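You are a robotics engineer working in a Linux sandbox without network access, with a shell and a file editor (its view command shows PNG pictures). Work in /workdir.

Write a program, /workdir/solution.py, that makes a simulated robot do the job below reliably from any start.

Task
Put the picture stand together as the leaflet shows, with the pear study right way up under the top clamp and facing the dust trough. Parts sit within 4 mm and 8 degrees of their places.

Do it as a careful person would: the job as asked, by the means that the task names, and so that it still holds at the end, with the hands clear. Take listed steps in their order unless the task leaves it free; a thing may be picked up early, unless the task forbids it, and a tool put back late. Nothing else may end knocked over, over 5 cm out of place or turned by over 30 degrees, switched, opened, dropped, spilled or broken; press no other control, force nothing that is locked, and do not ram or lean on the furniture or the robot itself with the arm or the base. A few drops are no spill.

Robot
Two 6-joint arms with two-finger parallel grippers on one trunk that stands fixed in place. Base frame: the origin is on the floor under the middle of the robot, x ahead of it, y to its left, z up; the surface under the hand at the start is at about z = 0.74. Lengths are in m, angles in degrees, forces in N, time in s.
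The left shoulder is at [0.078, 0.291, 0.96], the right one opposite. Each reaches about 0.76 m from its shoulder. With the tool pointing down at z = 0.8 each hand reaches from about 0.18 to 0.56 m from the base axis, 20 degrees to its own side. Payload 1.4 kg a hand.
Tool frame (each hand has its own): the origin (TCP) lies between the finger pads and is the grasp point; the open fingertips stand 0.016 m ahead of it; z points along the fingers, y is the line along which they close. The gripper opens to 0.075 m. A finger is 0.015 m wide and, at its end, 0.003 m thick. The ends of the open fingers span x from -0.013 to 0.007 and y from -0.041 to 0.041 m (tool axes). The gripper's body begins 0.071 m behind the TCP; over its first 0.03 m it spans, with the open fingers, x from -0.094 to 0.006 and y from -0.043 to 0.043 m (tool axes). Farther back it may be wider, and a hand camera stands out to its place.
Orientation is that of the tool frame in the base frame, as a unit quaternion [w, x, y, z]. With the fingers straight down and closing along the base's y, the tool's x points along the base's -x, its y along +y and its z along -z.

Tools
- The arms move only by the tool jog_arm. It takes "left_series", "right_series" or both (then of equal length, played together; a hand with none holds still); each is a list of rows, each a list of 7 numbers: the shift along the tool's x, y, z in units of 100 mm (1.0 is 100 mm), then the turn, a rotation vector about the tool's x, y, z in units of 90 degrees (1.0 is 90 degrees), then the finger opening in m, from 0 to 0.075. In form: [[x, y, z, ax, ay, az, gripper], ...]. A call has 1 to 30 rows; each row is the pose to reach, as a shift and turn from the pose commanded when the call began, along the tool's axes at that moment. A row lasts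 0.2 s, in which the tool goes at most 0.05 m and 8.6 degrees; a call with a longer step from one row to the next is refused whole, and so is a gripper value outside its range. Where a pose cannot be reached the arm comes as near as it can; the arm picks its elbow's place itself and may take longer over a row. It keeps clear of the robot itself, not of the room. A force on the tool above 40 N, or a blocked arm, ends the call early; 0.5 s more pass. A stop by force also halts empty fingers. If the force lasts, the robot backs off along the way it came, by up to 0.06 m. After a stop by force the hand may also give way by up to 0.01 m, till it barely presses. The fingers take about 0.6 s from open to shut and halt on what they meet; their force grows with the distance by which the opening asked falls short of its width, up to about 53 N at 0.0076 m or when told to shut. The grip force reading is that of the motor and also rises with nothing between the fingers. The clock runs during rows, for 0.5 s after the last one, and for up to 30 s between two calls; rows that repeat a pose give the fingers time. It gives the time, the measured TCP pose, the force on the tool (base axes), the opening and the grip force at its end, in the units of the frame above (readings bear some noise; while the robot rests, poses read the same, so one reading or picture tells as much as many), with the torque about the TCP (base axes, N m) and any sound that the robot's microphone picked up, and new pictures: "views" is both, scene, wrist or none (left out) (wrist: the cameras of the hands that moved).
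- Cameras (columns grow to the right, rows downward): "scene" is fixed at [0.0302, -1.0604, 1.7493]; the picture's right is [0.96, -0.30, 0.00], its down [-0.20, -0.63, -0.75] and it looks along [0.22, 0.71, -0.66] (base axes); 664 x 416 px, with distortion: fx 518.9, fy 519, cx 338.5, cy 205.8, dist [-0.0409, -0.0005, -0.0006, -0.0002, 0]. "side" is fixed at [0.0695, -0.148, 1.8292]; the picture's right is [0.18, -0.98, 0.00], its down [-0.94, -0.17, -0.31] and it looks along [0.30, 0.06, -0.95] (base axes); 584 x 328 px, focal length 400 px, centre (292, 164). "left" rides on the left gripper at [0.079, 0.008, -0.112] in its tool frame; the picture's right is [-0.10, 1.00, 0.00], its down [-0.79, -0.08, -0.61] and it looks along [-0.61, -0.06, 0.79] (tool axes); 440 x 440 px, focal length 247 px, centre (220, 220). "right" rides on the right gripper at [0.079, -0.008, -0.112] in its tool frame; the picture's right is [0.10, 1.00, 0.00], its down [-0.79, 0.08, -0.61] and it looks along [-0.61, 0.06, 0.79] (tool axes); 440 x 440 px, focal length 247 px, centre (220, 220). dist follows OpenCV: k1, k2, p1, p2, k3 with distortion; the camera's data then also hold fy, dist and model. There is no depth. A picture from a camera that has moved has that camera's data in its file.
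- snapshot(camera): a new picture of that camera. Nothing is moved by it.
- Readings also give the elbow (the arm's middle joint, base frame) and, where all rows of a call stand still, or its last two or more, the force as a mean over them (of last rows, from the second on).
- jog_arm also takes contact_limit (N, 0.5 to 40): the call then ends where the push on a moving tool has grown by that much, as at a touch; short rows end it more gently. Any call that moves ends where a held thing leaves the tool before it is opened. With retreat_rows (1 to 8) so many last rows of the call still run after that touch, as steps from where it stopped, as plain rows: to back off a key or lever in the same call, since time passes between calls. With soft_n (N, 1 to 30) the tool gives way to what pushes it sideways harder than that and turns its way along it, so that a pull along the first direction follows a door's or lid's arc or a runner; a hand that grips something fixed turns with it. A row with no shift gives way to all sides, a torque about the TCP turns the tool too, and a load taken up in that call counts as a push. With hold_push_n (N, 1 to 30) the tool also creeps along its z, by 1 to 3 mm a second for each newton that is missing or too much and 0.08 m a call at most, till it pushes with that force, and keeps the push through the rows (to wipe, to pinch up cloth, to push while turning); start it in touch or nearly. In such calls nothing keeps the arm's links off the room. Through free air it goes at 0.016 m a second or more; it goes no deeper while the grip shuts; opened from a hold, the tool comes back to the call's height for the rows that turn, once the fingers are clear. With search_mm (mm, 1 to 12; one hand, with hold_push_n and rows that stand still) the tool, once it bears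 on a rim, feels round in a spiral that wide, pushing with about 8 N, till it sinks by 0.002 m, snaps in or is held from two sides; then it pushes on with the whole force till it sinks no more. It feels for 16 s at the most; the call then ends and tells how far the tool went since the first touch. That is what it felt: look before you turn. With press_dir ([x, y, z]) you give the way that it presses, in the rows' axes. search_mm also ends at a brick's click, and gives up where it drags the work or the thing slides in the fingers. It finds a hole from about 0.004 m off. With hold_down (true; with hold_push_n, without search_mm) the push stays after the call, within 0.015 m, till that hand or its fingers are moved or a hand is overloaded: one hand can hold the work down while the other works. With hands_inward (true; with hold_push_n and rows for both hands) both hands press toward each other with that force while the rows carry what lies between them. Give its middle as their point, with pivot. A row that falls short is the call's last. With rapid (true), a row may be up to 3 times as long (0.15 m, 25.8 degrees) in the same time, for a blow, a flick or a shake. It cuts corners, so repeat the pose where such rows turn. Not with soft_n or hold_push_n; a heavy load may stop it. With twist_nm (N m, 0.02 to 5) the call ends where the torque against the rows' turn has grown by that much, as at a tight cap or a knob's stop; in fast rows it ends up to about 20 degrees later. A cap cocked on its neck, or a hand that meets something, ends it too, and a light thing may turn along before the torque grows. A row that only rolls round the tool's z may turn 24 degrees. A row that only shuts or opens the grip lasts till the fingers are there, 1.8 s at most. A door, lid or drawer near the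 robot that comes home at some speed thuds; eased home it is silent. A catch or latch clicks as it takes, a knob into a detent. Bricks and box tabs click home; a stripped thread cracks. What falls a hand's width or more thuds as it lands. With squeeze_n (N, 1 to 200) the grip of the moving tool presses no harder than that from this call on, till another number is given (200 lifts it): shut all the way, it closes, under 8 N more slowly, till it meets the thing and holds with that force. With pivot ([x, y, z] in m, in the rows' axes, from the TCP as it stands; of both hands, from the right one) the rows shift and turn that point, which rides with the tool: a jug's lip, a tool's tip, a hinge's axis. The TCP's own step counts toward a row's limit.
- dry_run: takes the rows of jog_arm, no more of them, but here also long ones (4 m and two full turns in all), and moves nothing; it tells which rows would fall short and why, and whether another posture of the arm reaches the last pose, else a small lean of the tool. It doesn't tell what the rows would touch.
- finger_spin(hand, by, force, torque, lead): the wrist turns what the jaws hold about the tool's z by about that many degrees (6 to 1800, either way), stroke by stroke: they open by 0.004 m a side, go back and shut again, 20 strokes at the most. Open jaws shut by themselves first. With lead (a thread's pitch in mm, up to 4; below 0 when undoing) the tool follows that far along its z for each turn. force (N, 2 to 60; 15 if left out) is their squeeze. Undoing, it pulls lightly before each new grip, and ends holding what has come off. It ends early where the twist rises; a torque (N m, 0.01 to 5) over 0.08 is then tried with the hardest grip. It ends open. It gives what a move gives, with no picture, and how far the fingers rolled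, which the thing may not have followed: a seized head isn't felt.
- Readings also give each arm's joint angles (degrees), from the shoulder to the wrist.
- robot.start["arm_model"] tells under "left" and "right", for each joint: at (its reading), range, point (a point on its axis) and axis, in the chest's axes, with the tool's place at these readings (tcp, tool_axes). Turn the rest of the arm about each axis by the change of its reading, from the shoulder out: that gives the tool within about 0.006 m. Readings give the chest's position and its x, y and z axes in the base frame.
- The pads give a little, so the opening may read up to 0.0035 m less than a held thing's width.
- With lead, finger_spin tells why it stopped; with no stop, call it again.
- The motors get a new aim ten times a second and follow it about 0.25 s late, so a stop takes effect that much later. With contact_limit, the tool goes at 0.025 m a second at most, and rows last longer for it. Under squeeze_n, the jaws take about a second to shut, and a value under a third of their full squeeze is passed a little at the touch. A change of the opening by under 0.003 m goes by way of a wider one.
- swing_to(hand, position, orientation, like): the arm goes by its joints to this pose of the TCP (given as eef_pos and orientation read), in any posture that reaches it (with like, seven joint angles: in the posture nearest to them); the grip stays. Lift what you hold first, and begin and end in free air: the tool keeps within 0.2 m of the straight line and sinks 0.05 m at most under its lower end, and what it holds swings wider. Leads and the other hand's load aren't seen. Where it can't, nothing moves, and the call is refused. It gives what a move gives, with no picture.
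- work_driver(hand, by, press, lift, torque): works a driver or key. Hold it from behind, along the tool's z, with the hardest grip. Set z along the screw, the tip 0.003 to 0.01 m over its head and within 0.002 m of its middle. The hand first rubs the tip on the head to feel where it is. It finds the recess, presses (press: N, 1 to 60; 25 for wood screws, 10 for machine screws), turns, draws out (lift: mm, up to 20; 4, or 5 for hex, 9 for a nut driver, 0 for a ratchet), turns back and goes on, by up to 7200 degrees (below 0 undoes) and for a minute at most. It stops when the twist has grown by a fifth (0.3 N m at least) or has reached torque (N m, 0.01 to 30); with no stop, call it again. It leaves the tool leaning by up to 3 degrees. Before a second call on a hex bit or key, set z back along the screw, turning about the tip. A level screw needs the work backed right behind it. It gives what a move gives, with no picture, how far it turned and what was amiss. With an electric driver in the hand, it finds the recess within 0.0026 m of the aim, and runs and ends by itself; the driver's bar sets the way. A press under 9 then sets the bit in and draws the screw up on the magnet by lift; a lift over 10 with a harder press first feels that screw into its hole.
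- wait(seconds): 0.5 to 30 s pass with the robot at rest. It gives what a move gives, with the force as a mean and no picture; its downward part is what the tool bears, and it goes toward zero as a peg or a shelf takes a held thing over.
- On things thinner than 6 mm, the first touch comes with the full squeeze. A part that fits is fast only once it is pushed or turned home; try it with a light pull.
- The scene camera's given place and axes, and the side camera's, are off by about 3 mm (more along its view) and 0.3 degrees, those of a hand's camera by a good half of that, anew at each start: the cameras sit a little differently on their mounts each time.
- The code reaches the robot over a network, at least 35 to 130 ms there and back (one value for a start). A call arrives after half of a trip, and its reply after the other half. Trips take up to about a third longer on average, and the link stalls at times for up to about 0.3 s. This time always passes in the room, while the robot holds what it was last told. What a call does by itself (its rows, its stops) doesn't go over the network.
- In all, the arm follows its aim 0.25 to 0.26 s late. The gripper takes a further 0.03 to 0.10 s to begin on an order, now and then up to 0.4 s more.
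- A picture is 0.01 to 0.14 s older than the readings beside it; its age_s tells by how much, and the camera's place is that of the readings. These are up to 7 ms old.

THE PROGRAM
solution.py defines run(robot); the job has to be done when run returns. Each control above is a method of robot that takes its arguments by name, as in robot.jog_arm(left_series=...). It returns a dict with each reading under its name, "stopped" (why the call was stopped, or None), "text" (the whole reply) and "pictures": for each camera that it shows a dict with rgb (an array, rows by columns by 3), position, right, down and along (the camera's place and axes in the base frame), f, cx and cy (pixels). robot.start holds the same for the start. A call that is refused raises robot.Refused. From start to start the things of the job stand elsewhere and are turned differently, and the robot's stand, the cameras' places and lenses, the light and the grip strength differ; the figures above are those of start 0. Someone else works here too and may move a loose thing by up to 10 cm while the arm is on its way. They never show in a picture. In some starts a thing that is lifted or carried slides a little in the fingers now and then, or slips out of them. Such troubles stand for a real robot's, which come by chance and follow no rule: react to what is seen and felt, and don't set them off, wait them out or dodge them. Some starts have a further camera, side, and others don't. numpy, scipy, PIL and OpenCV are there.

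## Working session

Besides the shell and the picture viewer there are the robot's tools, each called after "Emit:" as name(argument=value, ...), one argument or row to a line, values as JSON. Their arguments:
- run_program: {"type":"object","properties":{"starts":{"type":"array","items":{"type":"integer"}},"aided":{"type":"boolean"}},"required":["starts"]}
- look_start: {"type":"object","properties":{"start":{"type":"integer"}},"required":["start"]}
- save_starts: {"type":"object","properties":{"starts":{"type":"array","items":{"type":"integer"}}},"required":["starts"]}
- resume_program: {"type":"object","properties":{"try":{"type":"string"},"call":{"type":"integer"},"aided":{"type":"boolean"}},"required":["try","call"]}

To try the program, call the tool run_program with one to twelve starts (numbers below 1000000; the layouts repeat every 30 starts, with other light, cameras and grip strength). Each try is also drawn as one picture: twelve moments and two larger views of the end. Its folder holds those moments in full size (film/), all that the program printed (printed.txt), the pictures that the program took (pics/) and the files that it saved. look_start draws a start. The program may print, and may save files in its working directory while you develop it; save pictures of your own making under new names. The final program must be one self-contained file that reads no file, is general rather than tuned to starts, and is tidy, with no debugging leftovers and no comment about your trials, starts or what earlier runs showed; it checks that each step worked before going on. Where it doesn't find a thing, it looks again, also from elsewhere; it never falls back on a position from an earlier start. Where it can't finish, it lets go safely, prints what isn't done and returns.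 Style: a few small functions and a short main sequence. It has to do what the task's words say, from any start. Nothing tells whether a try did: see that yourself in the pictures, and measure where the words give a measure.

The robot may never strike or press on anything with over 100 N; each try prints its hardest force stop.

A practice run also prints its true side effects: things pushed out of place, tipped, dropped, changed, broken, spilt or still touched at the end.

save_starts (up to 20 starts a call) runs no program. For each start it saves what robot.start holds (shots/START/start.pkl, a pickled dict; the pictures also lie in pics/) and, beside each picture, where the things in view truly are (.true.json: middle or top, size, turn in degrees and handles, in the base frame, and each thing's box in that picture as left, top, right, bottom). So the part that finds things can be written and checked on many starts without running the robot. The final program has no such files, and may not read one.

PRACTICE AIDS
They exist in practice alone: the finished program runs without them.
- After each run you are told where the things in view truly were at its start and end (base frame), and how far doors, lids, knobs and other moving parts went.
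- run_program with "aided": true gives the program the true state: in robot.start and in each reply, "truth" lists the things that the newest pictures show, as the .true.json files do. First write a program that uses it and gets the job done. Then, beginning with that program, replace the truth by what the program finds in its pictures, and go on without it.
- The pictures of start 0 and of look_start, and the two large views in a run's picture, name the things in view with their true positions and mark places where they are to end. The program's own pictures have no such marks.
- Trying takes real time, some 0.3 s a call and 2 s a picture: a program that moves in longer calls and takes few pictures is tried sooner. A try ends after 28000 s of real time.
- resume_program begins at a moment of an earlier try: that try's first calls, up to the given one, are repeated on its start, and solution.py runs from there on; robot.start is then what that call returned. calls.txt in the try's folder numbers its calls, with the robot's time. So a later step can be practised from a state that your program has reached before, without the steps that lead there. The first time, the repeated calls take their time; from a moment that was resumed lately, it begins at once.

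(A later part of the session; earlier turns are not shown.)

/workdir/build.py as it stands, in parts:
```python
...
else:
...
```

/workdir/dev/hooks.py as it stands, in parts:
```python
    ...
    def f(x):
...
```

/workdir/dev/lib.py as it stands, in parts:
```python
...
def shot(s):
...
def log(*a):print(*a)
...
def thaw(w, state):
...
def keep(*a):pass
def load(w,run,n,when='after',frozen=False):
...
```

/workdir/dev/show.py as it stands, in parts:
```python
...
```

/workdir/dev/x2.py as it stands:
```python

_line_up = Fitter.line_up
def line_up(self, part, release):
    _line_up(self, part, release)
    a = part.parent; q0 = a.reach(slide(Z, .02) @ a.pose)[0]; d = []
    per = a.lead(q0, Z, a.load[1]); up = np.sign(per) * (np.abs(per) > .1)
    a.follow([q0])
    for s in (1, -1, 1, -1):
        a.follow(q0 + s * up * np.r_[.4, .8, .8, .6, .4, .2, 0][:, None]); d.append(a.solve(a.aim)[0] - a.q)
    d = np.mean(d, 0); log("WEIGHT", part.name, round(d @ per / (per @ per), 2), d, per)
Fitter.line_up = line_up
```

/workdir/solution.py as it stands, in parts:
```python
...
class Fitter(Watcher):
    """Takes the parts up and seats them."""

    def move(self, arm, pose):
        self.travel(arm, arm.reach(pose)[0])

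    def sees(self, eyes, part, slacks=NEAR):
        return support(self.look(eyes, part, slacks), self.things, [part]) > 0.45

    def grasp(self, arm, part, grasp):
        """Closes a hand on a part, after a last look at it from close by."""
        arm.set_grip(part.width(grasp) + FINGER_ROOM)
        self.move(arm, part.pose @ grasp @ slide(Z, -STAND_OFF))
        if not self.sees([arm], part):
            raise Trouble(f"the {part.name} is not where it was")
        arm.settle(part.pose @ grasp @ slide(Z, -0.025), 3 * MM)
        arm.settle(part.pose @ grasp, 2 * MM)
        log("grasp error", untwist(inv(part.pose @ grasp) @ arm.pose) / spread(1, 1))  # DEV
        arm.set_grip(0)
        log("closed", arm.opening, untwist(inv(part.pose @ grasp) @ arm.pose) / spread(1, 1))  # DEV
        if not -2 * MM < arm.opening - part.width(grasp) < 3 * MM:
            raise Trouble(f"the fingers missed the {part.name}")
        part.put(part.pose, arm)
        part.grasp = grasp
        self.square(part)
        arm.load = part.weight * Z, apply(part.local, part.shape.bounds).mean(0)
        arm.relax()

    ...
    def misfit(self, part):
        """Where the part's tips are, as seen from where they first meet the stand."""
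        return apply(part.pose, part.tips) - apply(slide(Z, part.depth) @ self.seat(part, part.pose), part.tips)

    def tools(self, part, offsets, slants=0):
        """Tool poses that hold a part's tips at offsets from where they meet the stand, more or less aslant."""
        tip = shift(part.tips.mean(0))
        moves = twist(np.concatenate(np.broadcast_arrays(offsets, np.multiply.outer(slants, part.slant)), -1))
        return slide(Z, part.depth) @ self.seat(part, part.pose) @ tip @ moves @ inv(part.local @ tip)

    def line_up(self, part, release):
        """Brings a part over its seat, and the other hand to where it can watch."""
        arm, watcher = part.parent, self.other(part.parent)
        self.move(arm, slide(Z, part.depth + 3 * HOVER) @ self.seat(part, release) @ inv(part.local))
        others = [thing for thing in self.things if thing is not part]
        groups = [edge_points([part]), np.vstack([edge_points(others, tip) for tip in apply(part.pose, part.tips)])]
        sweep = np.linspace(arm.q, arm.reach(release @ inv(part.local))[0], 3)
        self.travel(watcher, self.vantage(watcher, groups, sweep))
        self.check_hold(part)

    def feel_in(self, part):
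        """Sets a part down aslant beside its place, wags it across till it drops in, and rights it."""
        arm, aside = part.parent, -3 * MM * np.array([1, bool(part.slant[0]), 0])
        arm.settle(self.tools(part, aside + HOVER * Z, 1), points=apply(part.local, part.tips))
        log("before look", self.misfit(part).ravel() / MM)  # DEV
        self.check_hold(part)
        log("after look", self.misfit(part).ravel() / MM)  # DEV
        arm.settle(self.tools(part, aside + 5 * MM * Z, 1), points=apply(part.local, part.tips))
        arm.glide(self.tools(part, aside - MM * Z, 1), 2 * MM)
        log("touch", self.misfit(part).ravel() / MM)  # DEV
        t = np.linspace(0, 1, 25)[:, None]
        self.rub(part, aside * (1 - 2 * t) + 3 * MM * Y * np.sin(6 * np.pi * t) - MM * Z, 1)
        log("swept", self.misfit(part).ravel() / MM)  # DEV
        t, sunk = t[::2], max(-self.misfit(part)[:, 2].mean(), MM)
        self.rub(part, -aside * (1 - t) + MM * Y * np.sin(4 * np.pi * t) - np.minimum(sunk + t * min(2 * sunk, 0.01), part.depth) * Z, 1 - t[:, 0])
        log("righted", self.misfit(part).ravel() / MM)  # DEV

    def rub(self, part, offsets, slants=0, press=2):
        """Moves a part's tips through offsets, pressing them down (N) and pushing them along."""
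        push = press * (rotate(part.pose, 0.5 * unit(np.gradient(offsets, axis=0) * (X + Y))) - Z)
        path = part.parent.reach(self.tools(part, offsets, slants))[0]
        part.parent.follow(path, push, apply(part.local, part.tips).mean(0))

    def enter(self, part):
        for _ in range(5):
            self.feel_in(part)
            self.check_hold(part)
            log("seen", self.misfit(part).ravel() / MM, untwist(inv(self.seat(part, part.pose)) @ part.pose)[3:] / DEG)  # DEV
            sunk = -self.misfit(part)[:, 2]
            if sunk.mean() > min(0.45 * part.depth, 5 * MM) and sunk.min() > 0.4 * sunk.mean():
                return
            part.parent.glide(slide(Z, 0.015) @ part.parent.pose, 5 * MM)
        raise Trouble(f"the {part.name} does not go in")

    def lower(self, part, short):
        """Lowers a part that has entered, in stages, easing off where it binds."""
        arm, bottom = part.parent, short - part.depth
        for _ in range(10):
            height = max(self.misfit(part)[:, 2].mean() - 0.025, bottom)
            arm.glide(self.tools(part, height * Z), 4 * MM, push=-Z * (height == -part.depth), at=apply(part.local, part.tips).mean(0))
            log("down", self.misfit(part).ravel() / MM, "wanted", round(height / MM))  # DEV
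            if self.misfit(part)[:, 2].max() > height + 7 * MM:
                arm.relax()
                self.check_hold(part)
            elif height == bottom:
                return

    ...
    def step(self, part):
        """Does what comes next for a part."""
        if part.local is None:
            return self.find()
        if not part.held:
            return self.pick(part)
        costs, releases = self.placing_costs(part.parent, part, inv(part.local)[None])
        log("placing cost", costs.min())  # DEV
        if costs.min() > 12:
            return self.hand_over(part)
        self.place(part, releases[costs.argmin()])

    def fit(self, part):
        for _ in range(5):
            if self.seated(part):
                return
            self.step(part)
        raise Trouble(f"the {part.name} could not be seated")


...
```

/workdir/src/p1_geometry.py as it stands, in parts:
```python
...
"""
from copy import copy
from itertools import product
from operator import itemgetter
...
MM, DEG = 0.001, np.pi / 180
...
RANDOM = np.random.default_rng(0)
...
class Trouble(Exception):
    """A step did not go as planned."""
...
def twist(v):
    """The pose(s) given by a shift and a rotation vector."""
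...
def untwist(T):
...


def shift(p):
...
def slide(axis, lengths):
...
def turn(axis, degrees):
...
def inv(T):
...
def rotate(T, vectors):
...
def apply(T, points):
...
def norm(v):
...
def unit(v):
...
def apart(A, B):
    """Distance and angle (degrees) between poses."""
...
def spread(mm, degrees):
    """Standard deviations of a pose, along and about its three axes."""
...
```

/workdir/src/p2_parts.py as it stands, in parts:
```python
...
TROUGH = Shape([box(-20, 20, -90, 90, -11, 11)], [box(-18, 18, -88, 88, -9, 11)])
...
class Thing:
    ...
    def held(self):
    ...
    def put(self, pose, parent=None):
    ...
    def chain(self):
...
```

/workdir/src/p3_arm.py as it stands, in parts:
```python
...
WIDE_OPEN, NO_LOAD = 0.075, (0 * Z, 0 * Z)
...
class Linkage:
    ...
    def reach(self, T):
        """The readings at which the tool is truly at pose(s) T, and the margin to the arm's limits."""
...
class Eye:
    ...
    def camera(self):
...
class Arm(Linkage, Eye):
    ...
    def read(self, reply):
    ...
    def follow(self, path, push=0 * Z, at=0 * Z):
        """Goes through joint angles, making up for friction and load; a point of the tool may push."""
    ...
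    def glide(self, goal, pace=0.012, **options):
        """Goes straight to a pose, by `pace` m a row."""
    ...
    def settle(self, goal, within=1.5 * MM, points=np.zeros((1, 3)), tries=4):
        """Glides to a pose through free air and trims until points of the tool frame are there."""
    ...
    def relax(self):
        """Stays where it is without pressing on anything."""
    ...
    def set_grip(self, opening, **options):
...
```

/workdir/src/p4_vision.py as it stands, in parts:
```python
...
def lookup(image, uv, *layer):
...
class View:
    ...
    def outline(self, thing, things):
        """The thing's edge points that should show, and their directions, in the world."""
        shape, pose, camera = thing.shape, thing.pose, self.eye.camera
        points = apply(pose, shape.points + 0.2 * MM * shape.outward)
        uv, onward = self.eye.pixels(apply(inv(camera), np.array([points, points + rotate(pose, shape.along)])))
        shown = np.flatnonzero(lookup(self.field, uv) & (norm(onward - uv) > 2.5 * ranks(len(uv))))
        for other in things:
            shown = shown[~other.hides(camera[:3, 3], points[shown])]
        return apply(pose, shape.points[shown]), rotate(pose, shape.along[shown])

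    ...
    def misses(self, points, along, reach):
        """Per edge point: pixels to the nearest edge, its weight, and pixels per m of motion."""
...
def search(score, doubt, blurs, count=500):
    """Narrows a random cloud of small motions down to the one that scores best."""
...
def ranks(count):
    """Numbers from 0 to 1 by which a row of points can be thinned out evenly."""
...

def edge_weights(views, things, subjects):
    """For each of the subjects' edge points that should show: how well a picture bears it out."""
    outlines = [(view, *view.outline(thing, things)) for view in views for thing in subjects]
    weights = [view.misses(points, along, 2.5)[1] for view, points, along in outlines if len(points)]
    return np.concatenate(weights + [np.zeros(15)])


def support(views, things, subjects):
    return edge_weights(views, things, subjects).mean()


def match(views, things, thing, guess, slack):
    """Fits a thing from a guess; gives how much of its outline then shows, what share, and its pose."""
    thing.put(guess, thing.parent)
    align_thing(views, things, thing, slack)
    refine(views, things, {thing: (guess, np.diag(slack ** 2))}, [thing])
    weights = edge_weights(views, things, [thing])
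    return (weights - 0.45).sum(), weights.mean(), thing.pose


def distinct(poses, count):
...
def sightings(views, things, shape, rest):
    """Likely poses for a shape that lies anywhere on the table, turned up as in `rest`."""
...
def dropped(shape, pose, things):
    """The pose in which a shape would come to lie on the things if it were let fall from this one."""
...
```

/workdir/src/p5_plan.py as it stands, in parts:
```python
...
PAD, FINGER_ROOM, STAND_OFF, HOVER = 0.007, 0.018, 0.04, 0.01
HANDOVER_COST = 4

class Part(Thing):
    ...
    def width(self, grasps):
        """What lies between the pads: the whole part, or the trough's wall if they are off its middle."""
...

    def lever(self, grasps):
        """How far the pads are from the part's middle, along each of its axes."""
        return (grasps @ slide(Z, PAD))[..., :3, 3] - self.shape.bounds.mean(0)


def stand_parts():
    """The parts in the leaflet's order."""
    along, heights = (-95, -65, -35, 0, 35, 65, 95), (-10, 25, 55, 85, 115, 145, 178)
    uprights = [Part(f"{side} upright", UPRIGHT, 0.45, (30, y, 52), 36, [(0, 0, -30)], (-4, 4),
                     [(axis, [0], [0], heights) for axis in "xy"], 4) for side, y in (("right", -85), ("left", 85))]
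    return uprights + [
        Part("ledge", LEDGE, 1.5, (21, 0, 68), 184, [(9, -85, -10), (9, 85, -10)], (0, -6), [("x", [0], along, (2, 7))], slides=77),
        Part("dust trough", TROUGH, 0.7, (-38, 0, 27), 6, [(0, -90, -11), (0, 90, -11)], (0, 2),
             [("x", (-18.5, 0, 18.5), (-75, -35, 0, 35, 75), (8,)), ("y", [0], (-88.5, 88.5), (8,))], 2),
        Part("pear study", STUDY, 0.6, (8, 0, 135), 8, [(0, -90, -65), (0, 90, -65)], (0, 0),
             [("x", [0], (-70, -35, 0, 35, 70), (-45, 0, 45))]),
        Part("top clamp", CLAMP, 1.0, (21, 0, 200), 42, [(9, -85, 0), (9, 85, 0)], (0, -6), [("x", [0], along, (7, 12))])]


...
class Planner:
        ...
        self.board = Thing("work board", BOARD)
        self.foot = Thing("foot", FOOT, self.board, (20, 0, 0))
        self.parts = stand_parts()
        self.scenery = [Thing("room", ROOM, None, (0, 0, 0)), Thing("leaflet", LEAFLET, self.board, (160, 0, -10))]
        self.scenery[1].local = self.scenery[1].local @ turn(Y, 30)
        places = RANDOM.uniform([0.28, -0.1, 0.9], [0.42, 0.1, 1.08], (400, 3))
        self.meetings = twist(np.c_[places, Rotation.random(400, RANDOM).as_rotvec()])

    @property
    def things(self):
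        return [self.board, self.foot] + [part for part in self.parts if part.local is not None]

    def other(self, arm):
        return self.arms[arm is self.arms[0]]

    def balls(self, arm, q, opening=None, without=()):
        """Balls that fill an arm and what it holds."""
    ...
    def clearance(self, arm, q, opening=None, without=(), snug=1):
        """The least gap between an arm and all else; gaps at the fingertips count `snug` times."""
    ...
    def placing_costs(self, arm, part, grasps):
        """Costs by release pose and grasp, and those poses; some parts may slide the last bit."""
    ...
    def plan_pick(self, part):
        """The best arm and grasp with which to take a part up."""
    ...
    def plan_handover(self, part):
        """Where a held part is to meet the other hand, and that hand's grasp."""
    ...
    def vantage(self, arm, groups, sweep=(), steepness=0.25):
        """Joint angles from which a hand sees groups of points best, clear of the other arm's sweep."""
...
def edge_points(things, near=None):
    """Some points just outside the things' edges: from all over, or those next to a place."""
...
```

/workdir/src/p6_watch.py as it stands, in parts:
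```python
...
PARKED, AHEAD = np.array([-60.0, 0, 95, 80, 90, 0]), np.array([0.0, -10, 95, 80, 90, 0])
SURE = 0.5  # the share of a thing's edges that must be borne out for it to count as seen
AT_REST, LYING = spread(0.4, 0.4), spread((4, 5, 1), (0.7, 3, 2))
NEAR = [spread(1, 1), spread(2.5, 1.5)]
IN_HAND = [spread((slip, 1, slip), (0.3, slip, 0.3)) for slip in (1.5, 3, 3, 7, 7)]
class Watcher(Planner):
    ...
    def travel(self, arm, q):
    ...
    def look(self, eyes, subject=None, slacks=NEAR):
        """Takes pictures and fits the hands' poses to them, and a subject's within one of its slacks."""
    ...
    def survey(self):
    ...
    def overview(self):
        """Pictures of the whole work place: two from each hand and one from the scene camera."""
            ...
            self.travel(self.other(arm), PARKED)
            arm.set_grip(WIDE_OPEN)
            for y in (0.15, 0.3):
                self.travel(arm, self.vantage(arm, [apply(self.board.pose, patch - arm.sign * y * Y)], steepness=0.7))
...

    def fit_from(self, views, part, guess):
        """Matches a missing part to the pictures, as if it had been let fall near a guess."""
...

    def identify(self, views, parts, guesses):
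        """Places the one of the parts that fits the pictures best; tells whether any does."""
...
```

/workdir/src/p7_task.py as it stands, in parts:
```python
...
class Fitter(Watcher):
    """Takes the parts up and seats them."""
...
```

```bash
cd /workdir && python3 - <<'E'
p='src/p4_vision.py';s=open(p).read()
a=s.index("def edge_weights");b=s.index("def match(")
s=s[:a]+'''def edge_weights(views, things, subjects):
    """For each of the subjects' edge points that should show: how well a picture bears it out, and its direction."""
    outlines = [(view, *view.outline(thing, things)) for view in views for thing in subjects]
    rows = np.vstack([np.c_[view.misses(points, along, 2.5)[1], unit(along)] for view, points, along in outlines if len(points)]
                     + [np.zeros((15, 4))])
    return rows[:, 0], rows[:, 1:]


def support(views, things, subjects):
    return edge_weights(views, things, subjects)[0].mean()


def presence(views, things, subjects):
    """Like support, but for the direction of edges that fares worst: a bar may have moved along itself."""
    weights, along = edge_weights(views, things, subjects)
    runs = rotate(inv(subjects[0].pose), along) ** 2
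    return min(weights.mean(), *(weights @ runs + 6) / (runs.sum(0) + 10))


'''+s[b:]
s=s.replace("weights = edge_weights(views, things, [thing])\n","weights = edge_weights(views, things, [thing])[0]\n")
open(p,'w').write(s)
E
cat > dev/t21.py <<'E'
from lib import *
import re
from collections import defaultdict
D=defaultdict(list)
for run in sys.argv[1:]:
    run=os.path.basename(run);w=Fitter(shot(int(run.split('start')[1])%30))
    for l in open(f'runs/{run}/log.txt'):
        m=re.search(r"look (\d+) (\[.*?\]) \('(.*)'",l)
        if not m: continue
        vs,p=load(w,run,int(m[1]));th=w.things
        D[p.name.split()[-1],'held' if p.held else p.parent.name,len(vs)].append((round(float(presence(vs,th,[p])),2),run[1:3]+run[9:]+':'+m[1]))
        if len(vs)>1:D['stand',p.name.split()[-1]].append((round(float(presence(vs,th,[t for t in th if w.foot in t.chain()])),2),run[1:3]+run[9:]+':'+m[1]))
for k,v in sorted(D.items()):print(k,len(v),sorted(v)[:5],np.median([a for a,b in v]))
E
./py dev/t21.py runs/01[456]*
```

```text
('clamp', 'work board', 1) 1 [(0.42, '1616:11')] 0.42
('ledge', 'foot', 1) 1 [(0.64, '143:23')] 0.64
('ledge', 'foot', 2) 5 [(0.06, '143:27'), (0.31, '1429:24'), (0.51, '1516:6'), (0.63, '1416:22'), (0.68, '143:22')] 0.51
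('ledge', 'held', 1) 5 [(0.36, '1416:18'), (0.6, '1516:2'), (0.66, '143:18'), (0.68, '1429:18'), (0.72, '1410:18')] 0.66
('ledge', 'held', 2) 28 [(0.33, '1429:21'), (0.39, '1429:19'), (0.42, '1416:21'), (0.5, '1410:20'), (0.51, '1410:22')] 0.58
('ledge', 'work board', 1) 5 [(0.59, '1410:17'), (0.61, '1429:17'), (0.65, '1516:1'), (0.66, '1416:17'), (0.7, '143:17')] 0.65
('stand', 'ledge') 33 [(0.09, '143:26'), (0.1, '143:27'), (0.11, '143:24'), (0.11, '143:25'), (0.22, '1429:24')] 0.7
('stand', 'study') 4 [(0.46, '1616:7'), (0.51, '1616:9'), (0.55, '1616:8'), (0.61, '1616:10')] 0.53
('stand', 'trough') 15 [(0.65, '1616:2'), (0.65, '1616:4'), (0.67, '1416:29'), (0.68, '1416:24'), (0.68, '1416:31')] 0.7
('stand', 'upright') 32 [(0.56, '143:10'), (0.58, '143:9'), (0.61, '143:8'), (0.63, '143:11'), (0.66, '1429:11')] 0.72
('study', 'foot', 2) 1 [(0.62, '1616:10')] 0.62
('study', 'held', 2) 3 [(0.56, '1616:7'), (0.66, '1616:9'), (0.69, '1616:8')] 0.66
('study', 'work board', 1) 1 [(0.65, '1616:6')] 0.65
('trough', 'foot', 2) 1 [(0.55, '1616:5')] 0.55
('trough', 'held', 2) 14 [(0.44, '1416:24'), (0.45, '1416:27'), (0.52, '1416:26'), (0.52, '1416:28'), (0.52, '1416:33')] 0.565
('trough', 'work board', 1) 2 [(0.53, '1416:23'), (0.64, '1616:1')] 0.585
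('upright', 'foot', 2) 8 [(0.53, '1416:16'), (0.56, '143:16'), (0.6, '1410:11'), (0.6, '1429:11'), (0.6, '1429:16')] 0.6
('upright', 'held', 2) 24 [(0.46, '1410:14'), (0.47, '1410:13'), (0.5, '143:14'), (0.52, '1416:15'), (0.52, '1429:9')] 0.6
('upright', 'work board', 1) 8 [(0.6, '1410:12'), (0.6, '1410:7'), (0.6, '1416:12'), (0.6, '1416:7'), (0.6, '1429:12')] 0.6
```

```bash
cd /workdir && cat > dev/v.py <<'E'
"""v.py RUN n [n...] [RUN n ...]: contact sheet of looks"""
import sys,cv2,numpy as np,os
ims=[]
for a in sys.argv[1:]:
    if '_' in a: run=a
    else: ims.append(cv2.imread(f'/workdir/runs/{run}/look{int(a):03d}.jpg'))
W=max(i.shape[1] for i in ims);rows=[];row=[]
W=max(W,1760)
if len(ims)>3 and W==1760:W*=2
for i in ims:
    if sum(r.shape[1] for r in row)+i.shape[1]>W:rows.append(row);row=[]
    row.append(i)
rows.append(row)
pad=lambda i,h,w:cv2.copyMakeBorder(i,0,h-i.shape[0],0,w-i.shape[1],0)
rows=[np.hstack([pad(i,max(j.shape[0] for j in r),i.shape[1]) for i in r]) for r in rows]
im=np.vstack([pad(r,r.shape[0],W)[:int(r.shape[0]*.8)] for r in rows]);k=min(1,int(os.environ.get('S',1500))/W,1300/im.shape[0])
cv2.imwrite('/workdir/pics/a.png',cv2.resize(im,None,fx=k,fy=k,interpolation=cv2.INTER_AREA))
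E
S=1300 ./py dev/v.py 014_start29 19 014_start16 21
```

```text
(no output)
```

View /workdir/pics/a.png

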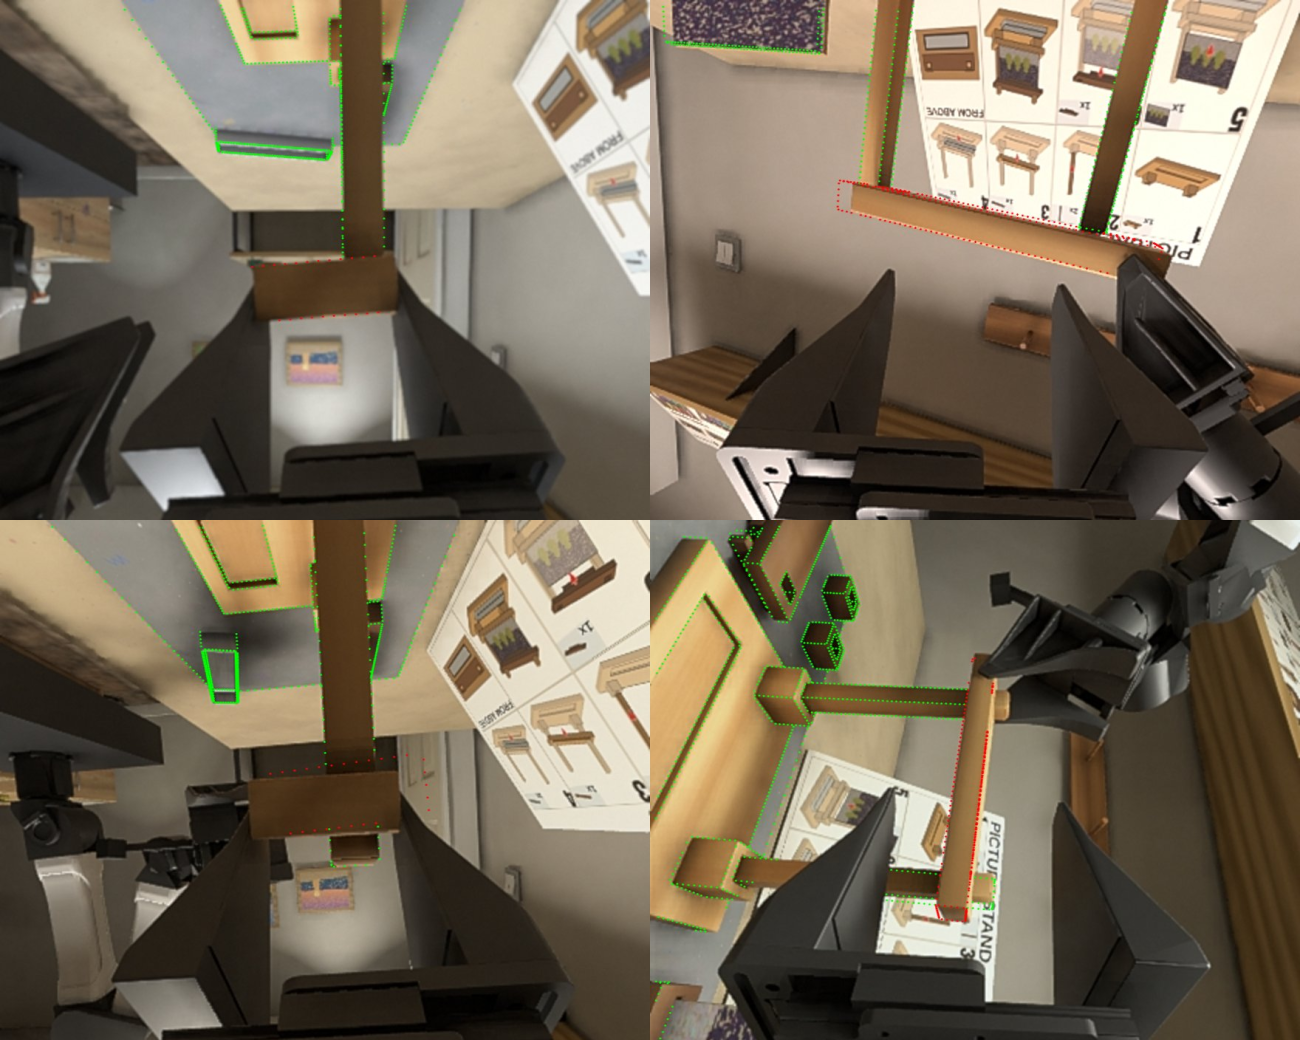

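```bash
cd /workdir && cp -r src /tmp/src_v1 && python3 - <<'E'
p='src/p1_geometry.py';s=open(p).read()
s=s.replace("from copy import copy\n","from contextlib import suppress\nfrom copy import copy\n")
open(p,'w').write(s)

p='src/p4_vision.py';s=open(p).read()
s=s.replace("""        shown = np.flatnonzero(lookup(self.field, uv) & (norm(onward - uv) > 2.5 * ranks(len(uv))))
""","""        spaced, far_enough = norm(onward - uv) > 2.5 * ranks(len(uv)), norm(points - camera[:3, 3]) > 0.08
        shown = np.flatnonzero(lookup(self.field, uv) & spaced & far_enough)
""")
open(p,'w').write(s)

p='src/p5_plan.py';s=open(p).read()
s=s.replace('''    def lever(self, grasps):''','''    def gripped(self, arm, grasp):
        return -2 * MM < arm.opening - self.width(grasp) < 3 * MM

    def lever(self, grasps):''')
s=s.replace('''    def other(self, arm):''','''    @property
    def stand(self):
        return [thing for thing in self.things if self.foot in thing.chain()]

    def other(self, arm):''')
s=s.replace("TROUGH, 0.7,","TROUGH, 1.1,").replace("STUDY, 0.6,","STUDY, 1.2,")
open(p,'w').write(s)

p='src/p6_watch.py';s=open(p).read()
s=s.replace("            arm.set_grip(WIDE_OPEN)\n","            arm.set_grip(arm.grip and WIDE_OPEN)\n")
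s=s[:s.index("    def fit_from")]+'''    def identify(self, views, missing):
        """Places the one of the missing things that fits the pictures best, if any does, and gives it."""
        known, flips = [thing for thing in self.things if set(missing).isdisjoint(thing.chain())], turn(Z, [0, 180])

        def fit_from(thing, guess):
            twin, start = copy(thing), dropped(thing.shape, guess @ shift(RANDOM.normal(0, [3 * MM, 6 * MM, 3 * MM])), known)
            return *match(views, known + [twin], twin, start, LYING), thing, guess

        guesses = sightings(views, known + self.scenery, missing[0].shape, np.eye(4))
        fits = [fit_from(thing, guess @ flip) for thing, guess, flip in product(missing, guesses, flips)]
        *_, pose, _, guess = max(fits, key=first)
        guess = shift((pose - guess)[:3, 3]) @ guess
        fits += [fit_from(thing, guess @ flip) for thing, flip in product(missing * 4, flips)]
        _, share, pose, thing, _ = max(fits, key=first)
        log("identify", thing.name, [(f[3].name[-5:], int(f[0]), round(float(f[1]), 2)) for f in [max(fits, key=first)] + [f for f in sorted(fits, key=first)[::-1] if f[3] is not thing or apart(f[2], pose)[0] > .01 or 10 < apart(f[2], pose)[1] < 190 - 20 * (thing.shape is TROUGH)][:2]], untwist(pose) / spread(1, 1))  # DEV
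        if share > SURE:
            thing.put(pose, self.board)
            return thing

    def find(self):
        """Looks the work place over until the places of the foot and of all parts are known."""
        for _ in range(3):
            views = self.overview()
            log("presence", [(t.name[-6:], round(float(presence(views, self.things, [t])), 2)) for t in self.things[1:]])  # DEV
            missing = [thing for thing in [self.foot] + self.parts
                       if thing.local is None or thing.parent is self.board and presence(views, self.things, [thing]) < SURE]
            while missing and (found := self.identify(views, missing)):
                missing.remove(found)
            keep(self, views)  # DEV
            if not missing:
                return
        raise Trouble(f"the {missing[0].name} is not to be seen")
'''
open(p,'w').write(s)
E
cat > src/p7_task.py <<'E'
# ---------------------------------------------------------------- putting together

class Fitter(Watcher):
    """Takes the parts up and seats them."""

    def move(self, arm, pose):
        self.travel(arm, arm.reach(pose)[0])

    def watch(self, arm, groups, *poses):
        """Brings the other hand to where it sees groups of points while this one goes through poses."""
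        sweep = np.vstack([np.linspace(arm.q, arm.reach(pose)[0], 3) for pose in poses])
        self.travel(self.other(arm), self.vantage(self.other(arm), groups, sweep))

    def confirm(self, views, subjects):
        log("presence", subjects[0].name, round(presence(views, self.things, subjects), 2))  # DEV
        if presence(views, self.things, subjects) < 0.43:
            raise Trouble(f"the {subjects[0].name} is not where it should be")

    def grasp(self, arm, part, grasp):
        """Closes a hand that stands before a part, after a last look at it."""
        self.confirm(self.look(self.arms, part, IN_HAND if part.held else NEAR), [part])
        arm.settle(part.pose @ grasp @ slide(Z, -0.025), 3 * MM)
        arm.settle(part.pose @ grasp, 2 * MM)
        log("grasp error", untwist(inv(part.pose @ grasp) @ arm.pose) / spread(1, 1))  # DEV
        if apart(arm.pose, part.pose @ grasp)[0] > 8 * MM:
            raise Trouble(f"something keeps the fingers off the {part.name}")
        arm.set_grip(0)
        log("closed", arm.opening, untwist(inv(part.pose @ grasp) @ arm.pose) / spread(1, 1))  # DEV
        if not part.gripped(arm, grasp):
            raise Trouble(f"the fingers missed the {part.name}")
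        part.put(part.pose, arm)
        part.grasp = grasp
        self.square(part)
        arm.load = part.weight * Z, apply(part.local, part.shape.bounds).mean(0)
        arm.relax()

    @staticmethod
    def square(part):
        """Takes a held part to lie flat between the pads, if it is still there."""
        if not part.gripped(part.parent, part.grasp):
            raise Trouble(f"the {part.name} has left the fingers")
        part.local = twist(untwist(part.local @ part.grasp) * [1, 0, 1, 0, 1, 0]) @ inv(part.grasp)

    def check_hold(self, part):
        self.square(part)
        views = self.look(self.arms, part, IN_HAND)
        log("in hand", untwist(part.local @ part.grasp) / spread(1, 1), part.parent.opening)  # DEV
        self.confirm(views, [part])
        return views

    def let_go(self, arm):
        arm.relax()
        arm.grip, arm.load = min(arm.opening + FINGER_ROOM, WIDE_OPEN), NO_LOAD
        arm.relax()
        arm.glide(arm.pose @ slide(Z, -0.025))

    def pick(self, part):
        arm, grasp = self.plan_pick(part)
        self.travel(self.other(arm), PARKED)
        arm.set_grip(part.width(grasp) + FINGER_ROOM)
        self.move(arm, part.pose @ grasp @ slide(Z, -STAND_OFF))
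        self.watch(arm, [edge_points([part])], part.pose @ grasp, LIFT @ part.pose @ grasp)
        self.grasp(arm, part, grasp)
        if not self.entered(part):
            arm.glide(LIFT @ arm.pose, 0.008)
            self.check_hold(part)

    def hand_over(self, part):
        giver, taker = part.parent, self.other(part.parent)
        meeting, grasp = self.plan_handover(part)
        self.move(giver, meeting @ inv(part.local))
        taker.set_grip(part.width(grasp) + FINGER_ROOM)
        self.move(taker, part.pose @ grasp @ slide(Z, -STAND_OFF))
        self.square(part)
        self.grasp(taker, part, grasp)
        self.let_go(giver)

    def seat(self, part, pose):
        return min(self.foot.pose @ part.seats, key=lambda seat: apart(seat, pose)[1])

    def misfit(self, part):
        """Where the part's tips are, as seen from where they first meet the stand."""
        return apply(part.pose, part.tips) - apply(slide(Z, part.depth) @ self.seat(part, part.pose), part.tips)

    def entered(self, part):
        aside, sunk = norm(self.misfit(part)[:, :2]), -self.misfit(part)[:, 2]
        return aside.max() < 0.01 and sunk.mean() > min(0.45 * part.depth, 5 * MM) and sunk.min() > 0.4 * sunk.mean()

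    def seated(self, part):
        return part.parent is self.foot and (apart(self.seat(part, part.pose), part.pose) < np.array([3 * MM, 4])).all()

    def tools(self, part, offsets, slants=0):
        """Tool poses that hold a part's tips at offsets from where they meet the stand, more or less aslant."""
        tip = shift(part.tips.mean(0))
        moves = twist(np.concatenate(np.broadcast_arrays(offsets, np.multiply.outer(slants, part.slant)), -1))
        return slide(Z, part.depth) @ self.seat(part, part.pose) @ tip @ moves @ inv(part.local @ tip)

    def line_up(self, part, release):
        """Brings a part over its seat, and the other hand to where it can watch."""
        self.move(part.parent, slide(Z, part.depth + 3 * HOVER) @ self.seat(part, release) @ inv(part.local))
        openings = np.vstack([edge_points(self.stand, tip) for tip in apply(part.pose, part.tips)])
        self.watch(part.parent, [edge_points([part]), openings], release @ inv(part.local))
        self.confirm(self.check_hold(part), self.stand)

    def feel_in(self, part):
        """Sets a part down aslant beside its place, wags it across till it drops in, and rights it."""
        arm, aside = part.parent, -3 * MM * np.array([1, bool(part.slant[0]), 0])
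        arm.settle(self.tools(part, aside + HOVER * Z, 1), points=apply(part.local, part.tips))
        log("before look", self.misfit(part).ravel() / MM)  # DEV
        self.confirm(self.check_hold(part), self.stand)
        log("after look", self.misfit(part).ravel() / MM)  # DEV
        arm.settle(self.tools(part, aside + 5 * MM * Z, 1), points=apply(part.local, part.tips))
        arm.glide(self.tools(part, aside - MM * Z, 1), 2 * MM)
        log("touch", self.misfit(part).ravel() / MM)  # DEV
        t = np.linspace(0, 1, 25)[:, None]
        self.rub(part, aside * (1 - 2 * t) + 3 * MM * Y * np.sin(6 * np.pi * t) - MM * Z, 1)
        log("swept", self.misfit(part).ravel() / MM)  # DEV
        t, sunk = t[::2], max(-self.misfit(part)[:, 2].mean(), MM)
        depths = np.minimum(sunk + t * min(2 * sunk, 0.01), part.depth)
        self.rub(part, -aside * (1 - t) + MM * Y * np.sin(4 * np.pi * t) - depths * Z, 1 - t[:, 0])
        log("righted", self.misfit(part).ravel() / MM)  # DEV

    def rub(self, part, offsets, slants=0, press=2):
        """Moves a part's tips through offsets, pressing them down (N) and pushing them along."""
        push = press * (rotate(part.pose, 0.5 * unit(np.gradient(offsets, axis=0) * (X + Y))) - Z)
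        path = part.parent.reach(self.tools(part, offsets, slants))[0]
        part.parent.follow(path, push, apply(part.local, part.tips).mean(0))

    def enter(self, part):
        for _ in range(4):
            self.feel_in(part)
            self.check_hold(part)
            log("seen", self.misfit(part).ravel() / MM, untwist(inv(self.seat(part, part.pose)) @ part.pose)[3:] / DEG)  # DEV
            if self.entered(part):
                return
            part.parent.glide(slide(Z, 0.015) @ part.parent.pose, 5 * MM)
        raise Trouble(f"the {part.name} does not go in")

    def lower(self, part, short):
        """Lowers a part that has entered, in stages, easing off where it binds."""
        arm, bottom = part.parent, short - part.depth
        for _ in range(10):
            height = max(self.misfit(part)[:, 2].mean() - 0.025, bottom)
            arm.glide(self.tools(part, height * Z), 4 * MM, push=-Z * (height == -part.depth), at=apply(part.local, part.tips).mean(0))
            log("down", self.misfit(part).ravel() / MM, "wanted", round(height / MM))  # DEV
            if self.misfit(part)[:, 2].max() > height + 7 * MM:
                arm.relax()
                self.square(part)
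                self.look(self.arms, part, IN_HAND)
            elif height == bottom:
                return

    def place(self, part, release):
        arm, short = part.parent, round((release - self.seat(part, release))[2, 3], 3)
        if not self.entered(part):
            self.line_up(part, release)
            self.enter(part)
        self.lower(part, short)
        part.put(self.seat(part, release), self.foot)
        self.let_go(arm)
        self.check_seat(arm, part)

    def check_seat(self, arm, part):
        """Looks whether a part that has left a hand is in its seat, is stuck above it or has gone."""
        self.watch(arm, [edge_points([part])], arm.pose)
        views = self.look(self.arms, part, [AT_REST])
        seat, seated = self.seat(part, part.pose), support(views, self.things, [part])
        guesses = slide(Z, np.arange(0, part.depth + 4 * MM, 4 * MM)) @ seat
        _, share, pose = max((match(views, self.things, part, guess, NEAR[1]) for guess in guesses), key=first)
        log("seated", round(seated, 2), round(share, 2), untwist(inv(seat) @ pose) / spread(1, 1), "foot", untwist(self.foot.local) / spread(1, 1))  # DEV
        part.put(seat if seated > 0.8 * share else pose, self.foot)
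        if max(seated, share) < SURE:
            part.parent = part.local = None

    def step(self, part):
        """Does what comes next for a part."""
        if part.local is None:
            return self.find()
        if not part.held:
            return self.pick(part)
        costs, releases = self.placing_costs(part.parent, part, inv(part.local)[None])
        log("placing cost", costs.min())  # DEV
        if not self.entered(part):
            self.travel(self.other(part.parent), PARKED)
            if costs.min() > 3 * HANDOVER_COST:
                return self.hand_over(part)
        self.place(part, releases[costs.argmin()])

    def recover(self, part):
        """Gets the hands clear after a trouble and looks for everything anew; a held part stays held."""
        holder = part.parent if part.held else None
        for arm in sorted(self.arms, key=lambda arm: arm is holder):
            with suppress(Trouble):
                if arm is holder and part.gripped(arm, part.grasp):
                    arm.glide(LIFT @ arm.pose, 4 * MM)
                else:
                    self.let_go(arm)
        if holder and holder.grip:
            part.put(self.foot.pose @ part.seats[0], self.foot)
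            self.check_seat(holder, part)
        self.find()

    def fit(self, part):
        for _ in range(14):
            try:
                self.step(part)
            except Trouble as trouble:
                print(f"Looking again: {trouble}.")
                log("TROUBLE", trouble)  # DEV
                self.recover(part)
            if self.seated(part):
                return
        raise Trouble(f"the {part.name} could not be seated")


def run(robot):
    fitter = Fitter(robot)
    fitter.survey()
    for part in fitter.parts:
        fitter.fit(part)
    for arm in fitter.arms:
        fitter.travel(arm, PARKED)
E
sed -i 's/^HANDOVER_COST = 4/LIFT, HANDOVER_COST = slide(Z, 0.05), 4/' src/p5_plan.py
EXP=dev/x2.py ./build.py resume 016_start16 249
```

```text
resume at call 249
1439 lines
```

Emit:
resume_program(
  try="016_start16",
  call=249,
  aided=true,
)

```text
start 16: the program ran to its end; ended at 1667 s after 644 calls; force stops 0; side effects: stand clamp is still touched; picture: runs/017_start16/film.png
truly, at the start (base frame, m): square upright middle [0.518, 0.26, 0.864], turned -90.0 degrees; square upright middle [0.518, 0.17, 0.864], turned -90.0 degrees; grooved ledge middle [0.258, -0.029, 0.759], turned -82.0 degrees; small pear study middle [0.493, -0.315, 0.819], turned -90.0 degrees; top clamp middle [0.413, 0.21, 0.768], turned -90.0 degrees; dust trough middle [0.306, -0.33, 0.761], turned 74.0 degrees; stand foot middle [0.433, -0.05, 0.779], turned -90.0 degrees; picture stand work board middle [0.413, -0.05, 0.76], turned -90.0 degrees
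truly, at the end (base frame, m): square upright middle [0.514, -0.088, 0.887], turned -89.0 degrees; square upright middle [0.517, -0.256, 0.912], turned -89.0 degrees; grooved ledge middle [0.506, -0.182, 0.836], turned -89.0 degrees; small pear study middle [0.494, -0.171, 0.9], turned -89.0 degrees; top clamp middle [0.507, -0.159, 0.976], turned -89.0 degrees; dust trough middle [0.447, -0.189, 0.794], turned 91.0 degrees; stand foot middle [0.484, -0.189, 0.797], turned -89.0 degrees; leaflet middle [0.684, -0.14, 0.873], turned -89.0 degrees; picture stand work board middle [0.413, -0.051, 0.76], turned -90.0 degrees
Looking again: stopped in row 11 (right hand): the held thing left the tool; the commanded pose is now the measured one.
Looking again: no hand can take the pear study.
Looking again: the top clamp is not where it should be.
Looking again: the top clamp is not where it should be.
Looking again: the top clamp is not where it should be.
Looking again: the foot is not where it should be.
Looking again: the foot is not where it should be.
Looking again: the foot is not where it should be.
Looking again: the top clamp does not go in.
Looking again: the top clamp is not where it should be.
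CRASH  in fit
    raise Trouble(f"the {part.name} could not be seated")
<run_path>.Trouble: the top clamp could not be seated
```

```bash
cd /workdir && X='orient|match|before look|\] look' dev/l 017_start16 0 | head -120
```

```text
[249 0s] ========= right upright state 249 real 170
[249 0s] plan_pick right upright [(5.0, 'left', 'pad[0, 0, 178] z[0.97, 0.0, -0.26] x[-0.26, 0.0, -0.97]'), (4.3, 'right', 'pad[0, 0, 145] z[0.5, 0.0,
[258 496s] presence right upright 0.63
[260 500s] grasp error [ 0.0 -0.4 -0.6  0.3  0.3 -0.1]
[261 501s] closed 0.0171 [-0.3 -1.1 -0.3  0.2  0.3  0.1]
[262 502s] ========= right upright state 262 real 198
[262 502s] placing cost 3.2116
[263 503s] down [ -0.4  -0.6 -36.1] wanted -36
[269 508s] seated 0.83 0.83 [ 0.2  0.3  1.2 -0.2 -0.1 -0.0] foot [21.0 -0.1 -1.1  0.2  0.0 -0.2]
[269 508s] ========= left upright state 269 real 207
[269 508s] plan_pick left upright [(4.6, 'left', 'pad[0, 0, 145] z[0.5, 0.0, -0.87] x[-0.87, 0.0, -0.5]'), (4.7, 'right', 'pad[0, 0, 145] z[0.71, 0.0,
[276 529s] presence left upright 0.51
[280 535s] grasp error [-0.4 -0.2  0.9  0.1  0.1  0.1]
[281 536s] closed 0.0171 [-0.3 -0.2  0.9  0.0  0.1  0.2]
[282 537s] ========= left upright state 282 real 232
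[282 537s] placing cost 3.3849
[283 538s] down [  0.2   0.4 -35.9] wanted -36
[289 542s] seated 0.78 0.79 [-0.0  0.1  0.0 -0.3  0.2  0.6] foot [20.5 -0.5 -1.6  0.2 -0.1 -0.1]
[289 542s] ========= ledge state 289 real 240
[289 542s] plan_pick ledge [(5.5, 'left', 'pad[0, 95, 7] z[0.0, -0.87, -0.5] x[-0.0, 0.5, -0.87]'), (5.3, 'right', 'pad[0, -95, 2] z[-0.0, 0.87, -0.5]
[298 573s] presence ledge 0.7
[302 579s] grasp error [1.1 1.5 0.3 0.1 0.0 0.3]
[303 580s] closed 0.0496 [ 0.8 -1.4 -0.5  0.6  0.4 -0.4]
[304 581s] ========= ledge state 304 real 274
[304 581s] placing cost 3.614
[305 582s] down [   2.8   -1.0 -183.2    3.6   -1.0 -183.8] wanted -184
[312 590s] seated 0.77 0.76 [ 0.1 -0.1  1.6  0.1 -0.5  0.6] foot [19.7 -0.5 -0.4  0.0  0.1 -0.6]
[312 590s] ========= dust trough state 312 real 287
[312 590s] plan_pick dust trough [(5.3, 'right', 'pad[18, -35, 8] z[-0.0, 0.26, -0.97] x[-0.0, 0.97, 0.26]')]
[316 608s] STOPPED stopped in row 11 (right hand): the held thing left the tool; the commanded pose is now the measured one
[316 608s] TROUBLE stopped in row 11 (right hand): the held thing left the tool; the commanded pose is now the measured one
[343 660s] presence [('foot', 0.11), ('pright', 0.24), ('pright', 0.09), ('ledge', 0.17), ('trough', 0.11), (' study', 0.16), (' clamp', 0.67)]
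[343 660s] identify foot [('foot', 184, 0.59), ('foot', 71, 0.5), ('foot', 70, 0.5)] [ 480.6 -196.3  767.6   -8.6    0.0   -3.5]
[343 660s] ========= pear study state 343 real 360
[343 660s] TROUBLE no hand can take the pear study
[367 706s] presence [('foot', 0.67), ('pright', 0.63), ('pright', 0.63), ('ledge', 0.63), ('trough', 0.54), (' study', 0.48), (' clamp', 0.71)]
[367 706s] ========= top clamp state 367 real 406
[367 706s] plan_pick top clamp [(16.3, 'left', 'pad[0, 0, 7] z[0.0, -0.26, -0.97] x[-0.0, 0.97, -0.26]'), (8.0, 'right', 'pad[0, 0, 7] z[-0.0, 0.71, -
[374 724s] presence top clamp 0.69
[379 730s] grasp error [-0.9  0.7  0.8  0.2 -0.2  0.8]
[380 732s] closed 0.0494 [-1.1  0.2  0.5  0.3 -0.0  0.5]
[385 736s] in hand [-1.0  1.4 -0.5 -0.2  1.7 -0.3] 0.0494
[385 736s] presence top clamp 0.57
[385 736s] ========= top clamp state 385 real 444
[385 736s] placing cost inf
[386 741s] plan_handover top clamp 5.1 pad[0, 95, 7] z[0.0, -0.87, -0.5] x[-0.0, 0.5, -0.87]
[392 754s] presence top clamp 0.39
[392 754s] TROUBLE the top clamp is not where it should be
[418 819s] presence [('foot', 0.58), ('pright', 0.61), ('pright', 0.6), ('ledge', 0.64), ('trough', 0.54), (' study', 0.5), (' clamp', 0.52)]
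[418 819s] ========= top clamp state 418 real 570
[418 819s] placing cost inf
[418 819s] plan_handover top clamp 4.5 pad[0, 65, 7] z[0.0, -0.87, -0.5] x[-0.0, 0.5, -0.87]
[426 841s] presence top clamp 0.42
[426 841s] TROUBLE the top clamp is not where it should be
[451 899s] presence [('foot', 0.59), ('pright', 0.62), ('pright', 0.46), ('ledge', 0.45), ('trough', 0.49), (' study', 0.42), (' clamp', 0.22)]
[451 899s] ========= top clamp state 451 real 692
[451 899s] placing cost inf
[451 899s] plan_handover top clamp 4.4 pad[0, 65, 7] z[0.0, -0.87, -0.5] x[-0.0, 0.5, -0.87]
[458 915s] presence top clamp 0.32
[458 915s] TROUBLE the top clamp is not where it should be
[483 976s] presence [('foot', 0.59), ('pright', 0.65), ('pright', 0.34), ('ledge', 0.62), ('trough', 0.55), (' study', 0.39), (' clamp', 0.42)]
[483 976s] ========= top clamp state 483 real 809
[483 976s] placing cost inf
[483 976s] plan_handover top clamp 4.5 pad[0, 65, 7] z[0.0, -0.87, -0.5] x[-0.0, 0.5, -0.87]
[490 993s] presence top clamp 0.44
[497 1001s] grasp error [ 1.5 -0.2  0.0  0.0  0.2  0.2]
[498 1002s] closed 0.0496 [ 1.4 -0.6 -0.3  0.1  0.1  0.1]
[502 1007s] ========= top clamp state 502 real 856
[502 1007s] placing cost 3.3429
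[509 1027s] in hand [-1.7  0.0  4.2 -0.2  2.4  0.1] 0.0496
[509 1027s] presence top clamp 0.49
[509 1027s] presence foot 0.36
[509 1027s] TROUBLE the foot is not where it should be
[531 1074s] presence [('foot', 0.7), ('pright', 0.49), ('pright', 0.48), ('ledge', 0.64), ('trough', 0.57), (' study', 0.35), (' clamp', 0.14)]
[531 1074s] ========= top clamp state 531 real 963
[531 1074s] placing cost 3.1885
[538 1092s] in hand [-1.7  1.2  3.7 -0.3  2.5 -0.1] 0.0496
[538 1092s] presence top clamp 0.6
[538 1092s] presence foot 0.3
[538 1092s] TROUBLE the foot is not where it should be
[561 1141s] presence [('foot', 0.72), ('pright', 0.63), ('pright', 0.47), ('ledge', 0.57), ('trough', 0.61), (' study', 0.47), (' clamp', 0.45)]
[561 1141s] ========= top clamp state 561 real 1069
[561 1141s] placing cost 3.2119
[569 1165s] in hand [-1.9  0.5  1.7  0.4  0.9  0.2] 0.0496
[569 1165s] presence top clamp 0.52
[569 1165s] presence foot 0.31
[569 1165s] TROUBLE the foot is not where it should be
[592 1212s] presence [('foot', 0.71), ('pright', 0.63), ('pright', 0.54), ('ledge', 0.69), ('trough', 0.59), (' study', 0.46), (' clamp', 0.5)]
[592 1212s] ========= top clamp state 592 real 1140
[592 1212s] placing cost 3.1353
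[599 1230s] in hand [-0.5  0.2  2.0 -0.3  2.6 -0.1] 0.0496
[599 1230s] presence top clamp 0.58
[599 1230s] presence foot 0.55
[604 1241s] WEIGHT top clamp -0.07 [ 0.1 -0.6 -1.2  0.8  0.0 -1.7] [ 0.0 -0.4 -0.3 -0.8 -0.8  0.0]
[611 1247s] in hand [-0.3  0.1  3.2 -0.2  1.2 -0.2] 0.0496
[611 1247s] presence top clamp 0.57
[611 1247s] presence foot 0.51
[611 1247s] after look [-1.8 -0.4 11.4 -1.4 -1.1  6.8]
[616 1253s] touch [-3.6 -2.2  3.6 -3.5 -2.3  3.3]
[617 1259s] swept [5.9 1.0 1.3 3.3 1.3 2.4]
[618 1262s] righted [3.2 3.6 0.1 0.4 3.9 1.0]
[621 1264s] in hand [-1.8 -0.9  3.8  0.4  0.4  0.0] 0.0496
[621 1264s] presence top clamp 0.57
[621 1264s] seen [ 1.1  2.7  3.0 -0.5  2.6  1.8] [-0.4 -0.0  0.5]
[629 1272s] in hand [-0.4  0.2  3.3 -0.1  1.1 -0.3] 0.0496
[629 1272s] presence top clamp 0.52
[629 1272s] presence foot 0.52
[629 1272s] after look [ 1.8  4.4  7.1 -1.6  4.9  9.6]
[634 1279s] touch [-4.3 -0.0  3.5 -3.9 -0.1  3.3]
[635 1285s] swept [3.7 1.0 1.6 2.6 1.1 1.4]
[636 1288s] righted [-0.6  2.5  0.5 -1.1  2.5  0.3]
[639 1290s] in hand [-2.7 -0.6  4.1  0.1  0.8 -0.1] 0.0496
[639 1290s] presence top clamp 0.55
[639 1290s] seen [-2.3  1.4  2.7 -2.2  1.3  1.9] [-0.3  0.8 -0.0]
[647 1298s] in hand [-1.0 -0.1  4.6  0.4 -0.1  0.1] 0.0496
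[647 1298s] presence top clamp 0.52
[647 1298s] presence foot 0.55
[647 1298s] after look [-2.2  2.8  6.9 -2.1  2.6  5.6]
[649 1302s] touch [-3.8 -1.6  4.0 -3.1 -1.8  3.1]
[650 1308s] swept [5.7 0.4 3.2 4.2 0.5 3.4]
```

```bash
cd /workdir
grep -E "^31[0-9] " runs/017_start16/calls.txt; ls runs/017_start16/film; grep -E "\] look" runs/017_start16/log.txt | sed -n '6p;18,23p;38,41p;46,48p' | cut -c1-120
cat > dev/t22.py <<'E'
from lib import *
w=Fitter(shot(16));thaw(w,pickle.load(open('runs/017_start16/state312.pkl','rb'))[1])
M=pickle.load(open('runs/017_start16/moves.pkl','rb'))
for m in M:
    if 305<=m[0]<=319:print(m[0],m[1],m[3],m[4][:3],m[5])
a=w.arms[1];print(w.clearance(a,a.q[None]),untwist(inv(w.foot.pose)@a.pose)/spread(1,1))
E
./py dev/t22.py
```

```text
310 589.7 s wait
311 589.8 s snapshot
312 590.0 s snapshot
313 599.1 s jog_arm
314 603.2 s jog_arm
315 604.2 s jog_arm
316 607.8 s jog_arm
317 608.8 s jog_arm
318 609.9 s jog_arm
319 611.3 s jog_arm
00_310s.png
01_368s.png
02_457s.png
03_542s.png
04_637s.png
05_746s.png
06_865s.png
07_1027s.png
08_1141s.png
09_1276s.png
10_1528s.png
11_1667s.png
[312 590s] look 6 ['left', 'right'] ('ledge', [0.75, 0.58])
[367 706s] look 18 ['left', 'left', 'right', 'right', 'scene'] None
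[374 724s] look 19 ['left', 'right'] ('top clamp', [0.76, 0.69])
[385 736s] look 20 ['left', 'right'] ('top clamp', [0.61, 0.38])
[392 754s] look 21 ['left', 'right'] ('top clamp', [0.29, 0.34])
[402 778s] look 22 ['left'] None
[405 782s] look 23 ['left'] None
[478 966s] look 38 ['right'] None
[481 974s] look 39 ['right'] None
[483 976s] look 40 ['scene'] None
[483 976s] look 41 ['left', 'left', 'right', 'right', 'scene'] None
[526 1067s] look 46 ['right'] None
[529 1072s] look 47 ['right'] None
[531 1074s] look 48 ['scene'] None
305 right [  3.97  37.29 103.7   30.09  29.52 -81.29] [-4.6  1.8 -0.1] 0.0496
306 right [  4.17  37.29 103.48  30.35  29.56 -81.21] [-0.1 -0.2 -0.4] 0.0496
307 right [  4.2   37.3  103.42  30.26  29.35 -81.08] [0.3 0.3 0.8] 0.0678
308 right [  1.14  36.66 101.3   38.86  29.23 -86.99] [ 0.   0.5 -1.6] 0.0678
309 left [  55.58    9.74  135.73  -13.76  103.71 -110.15] [-0.5  0.1  1.8] 0.0352
314 left [-59.94  -0.33  95.09  80.28  90.57  -0.16] [-0.1 -0.5 -2.5] 0.0352
315 right [  0.99  36.45 101.08  38.91  29.13 -87.02] [ 0.  -0.1  0.8] 0.0492
316 right [ -5.38  13.33  86.88  54.06  39.65 -92.35] [0.  0.1 0. ] 0.0209
317 left [-59.64  -0.08  94.85  80.43  90.55  -0.02] [-0.6  0.1  0.8] 0.0352
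318 left [-59.44  -0.01  94.88  80.39  90.45  -0.07] [-0.9  0.8  0.5] 0.0532
319 left [-58.64   1.36  90.07  85.68  90.5    0.99] [-2.5 -2.5 -3.5] 0.0532
[0.01] [  20.94 -121.8    84.58  -91.64   90.94   51.8 ]
```

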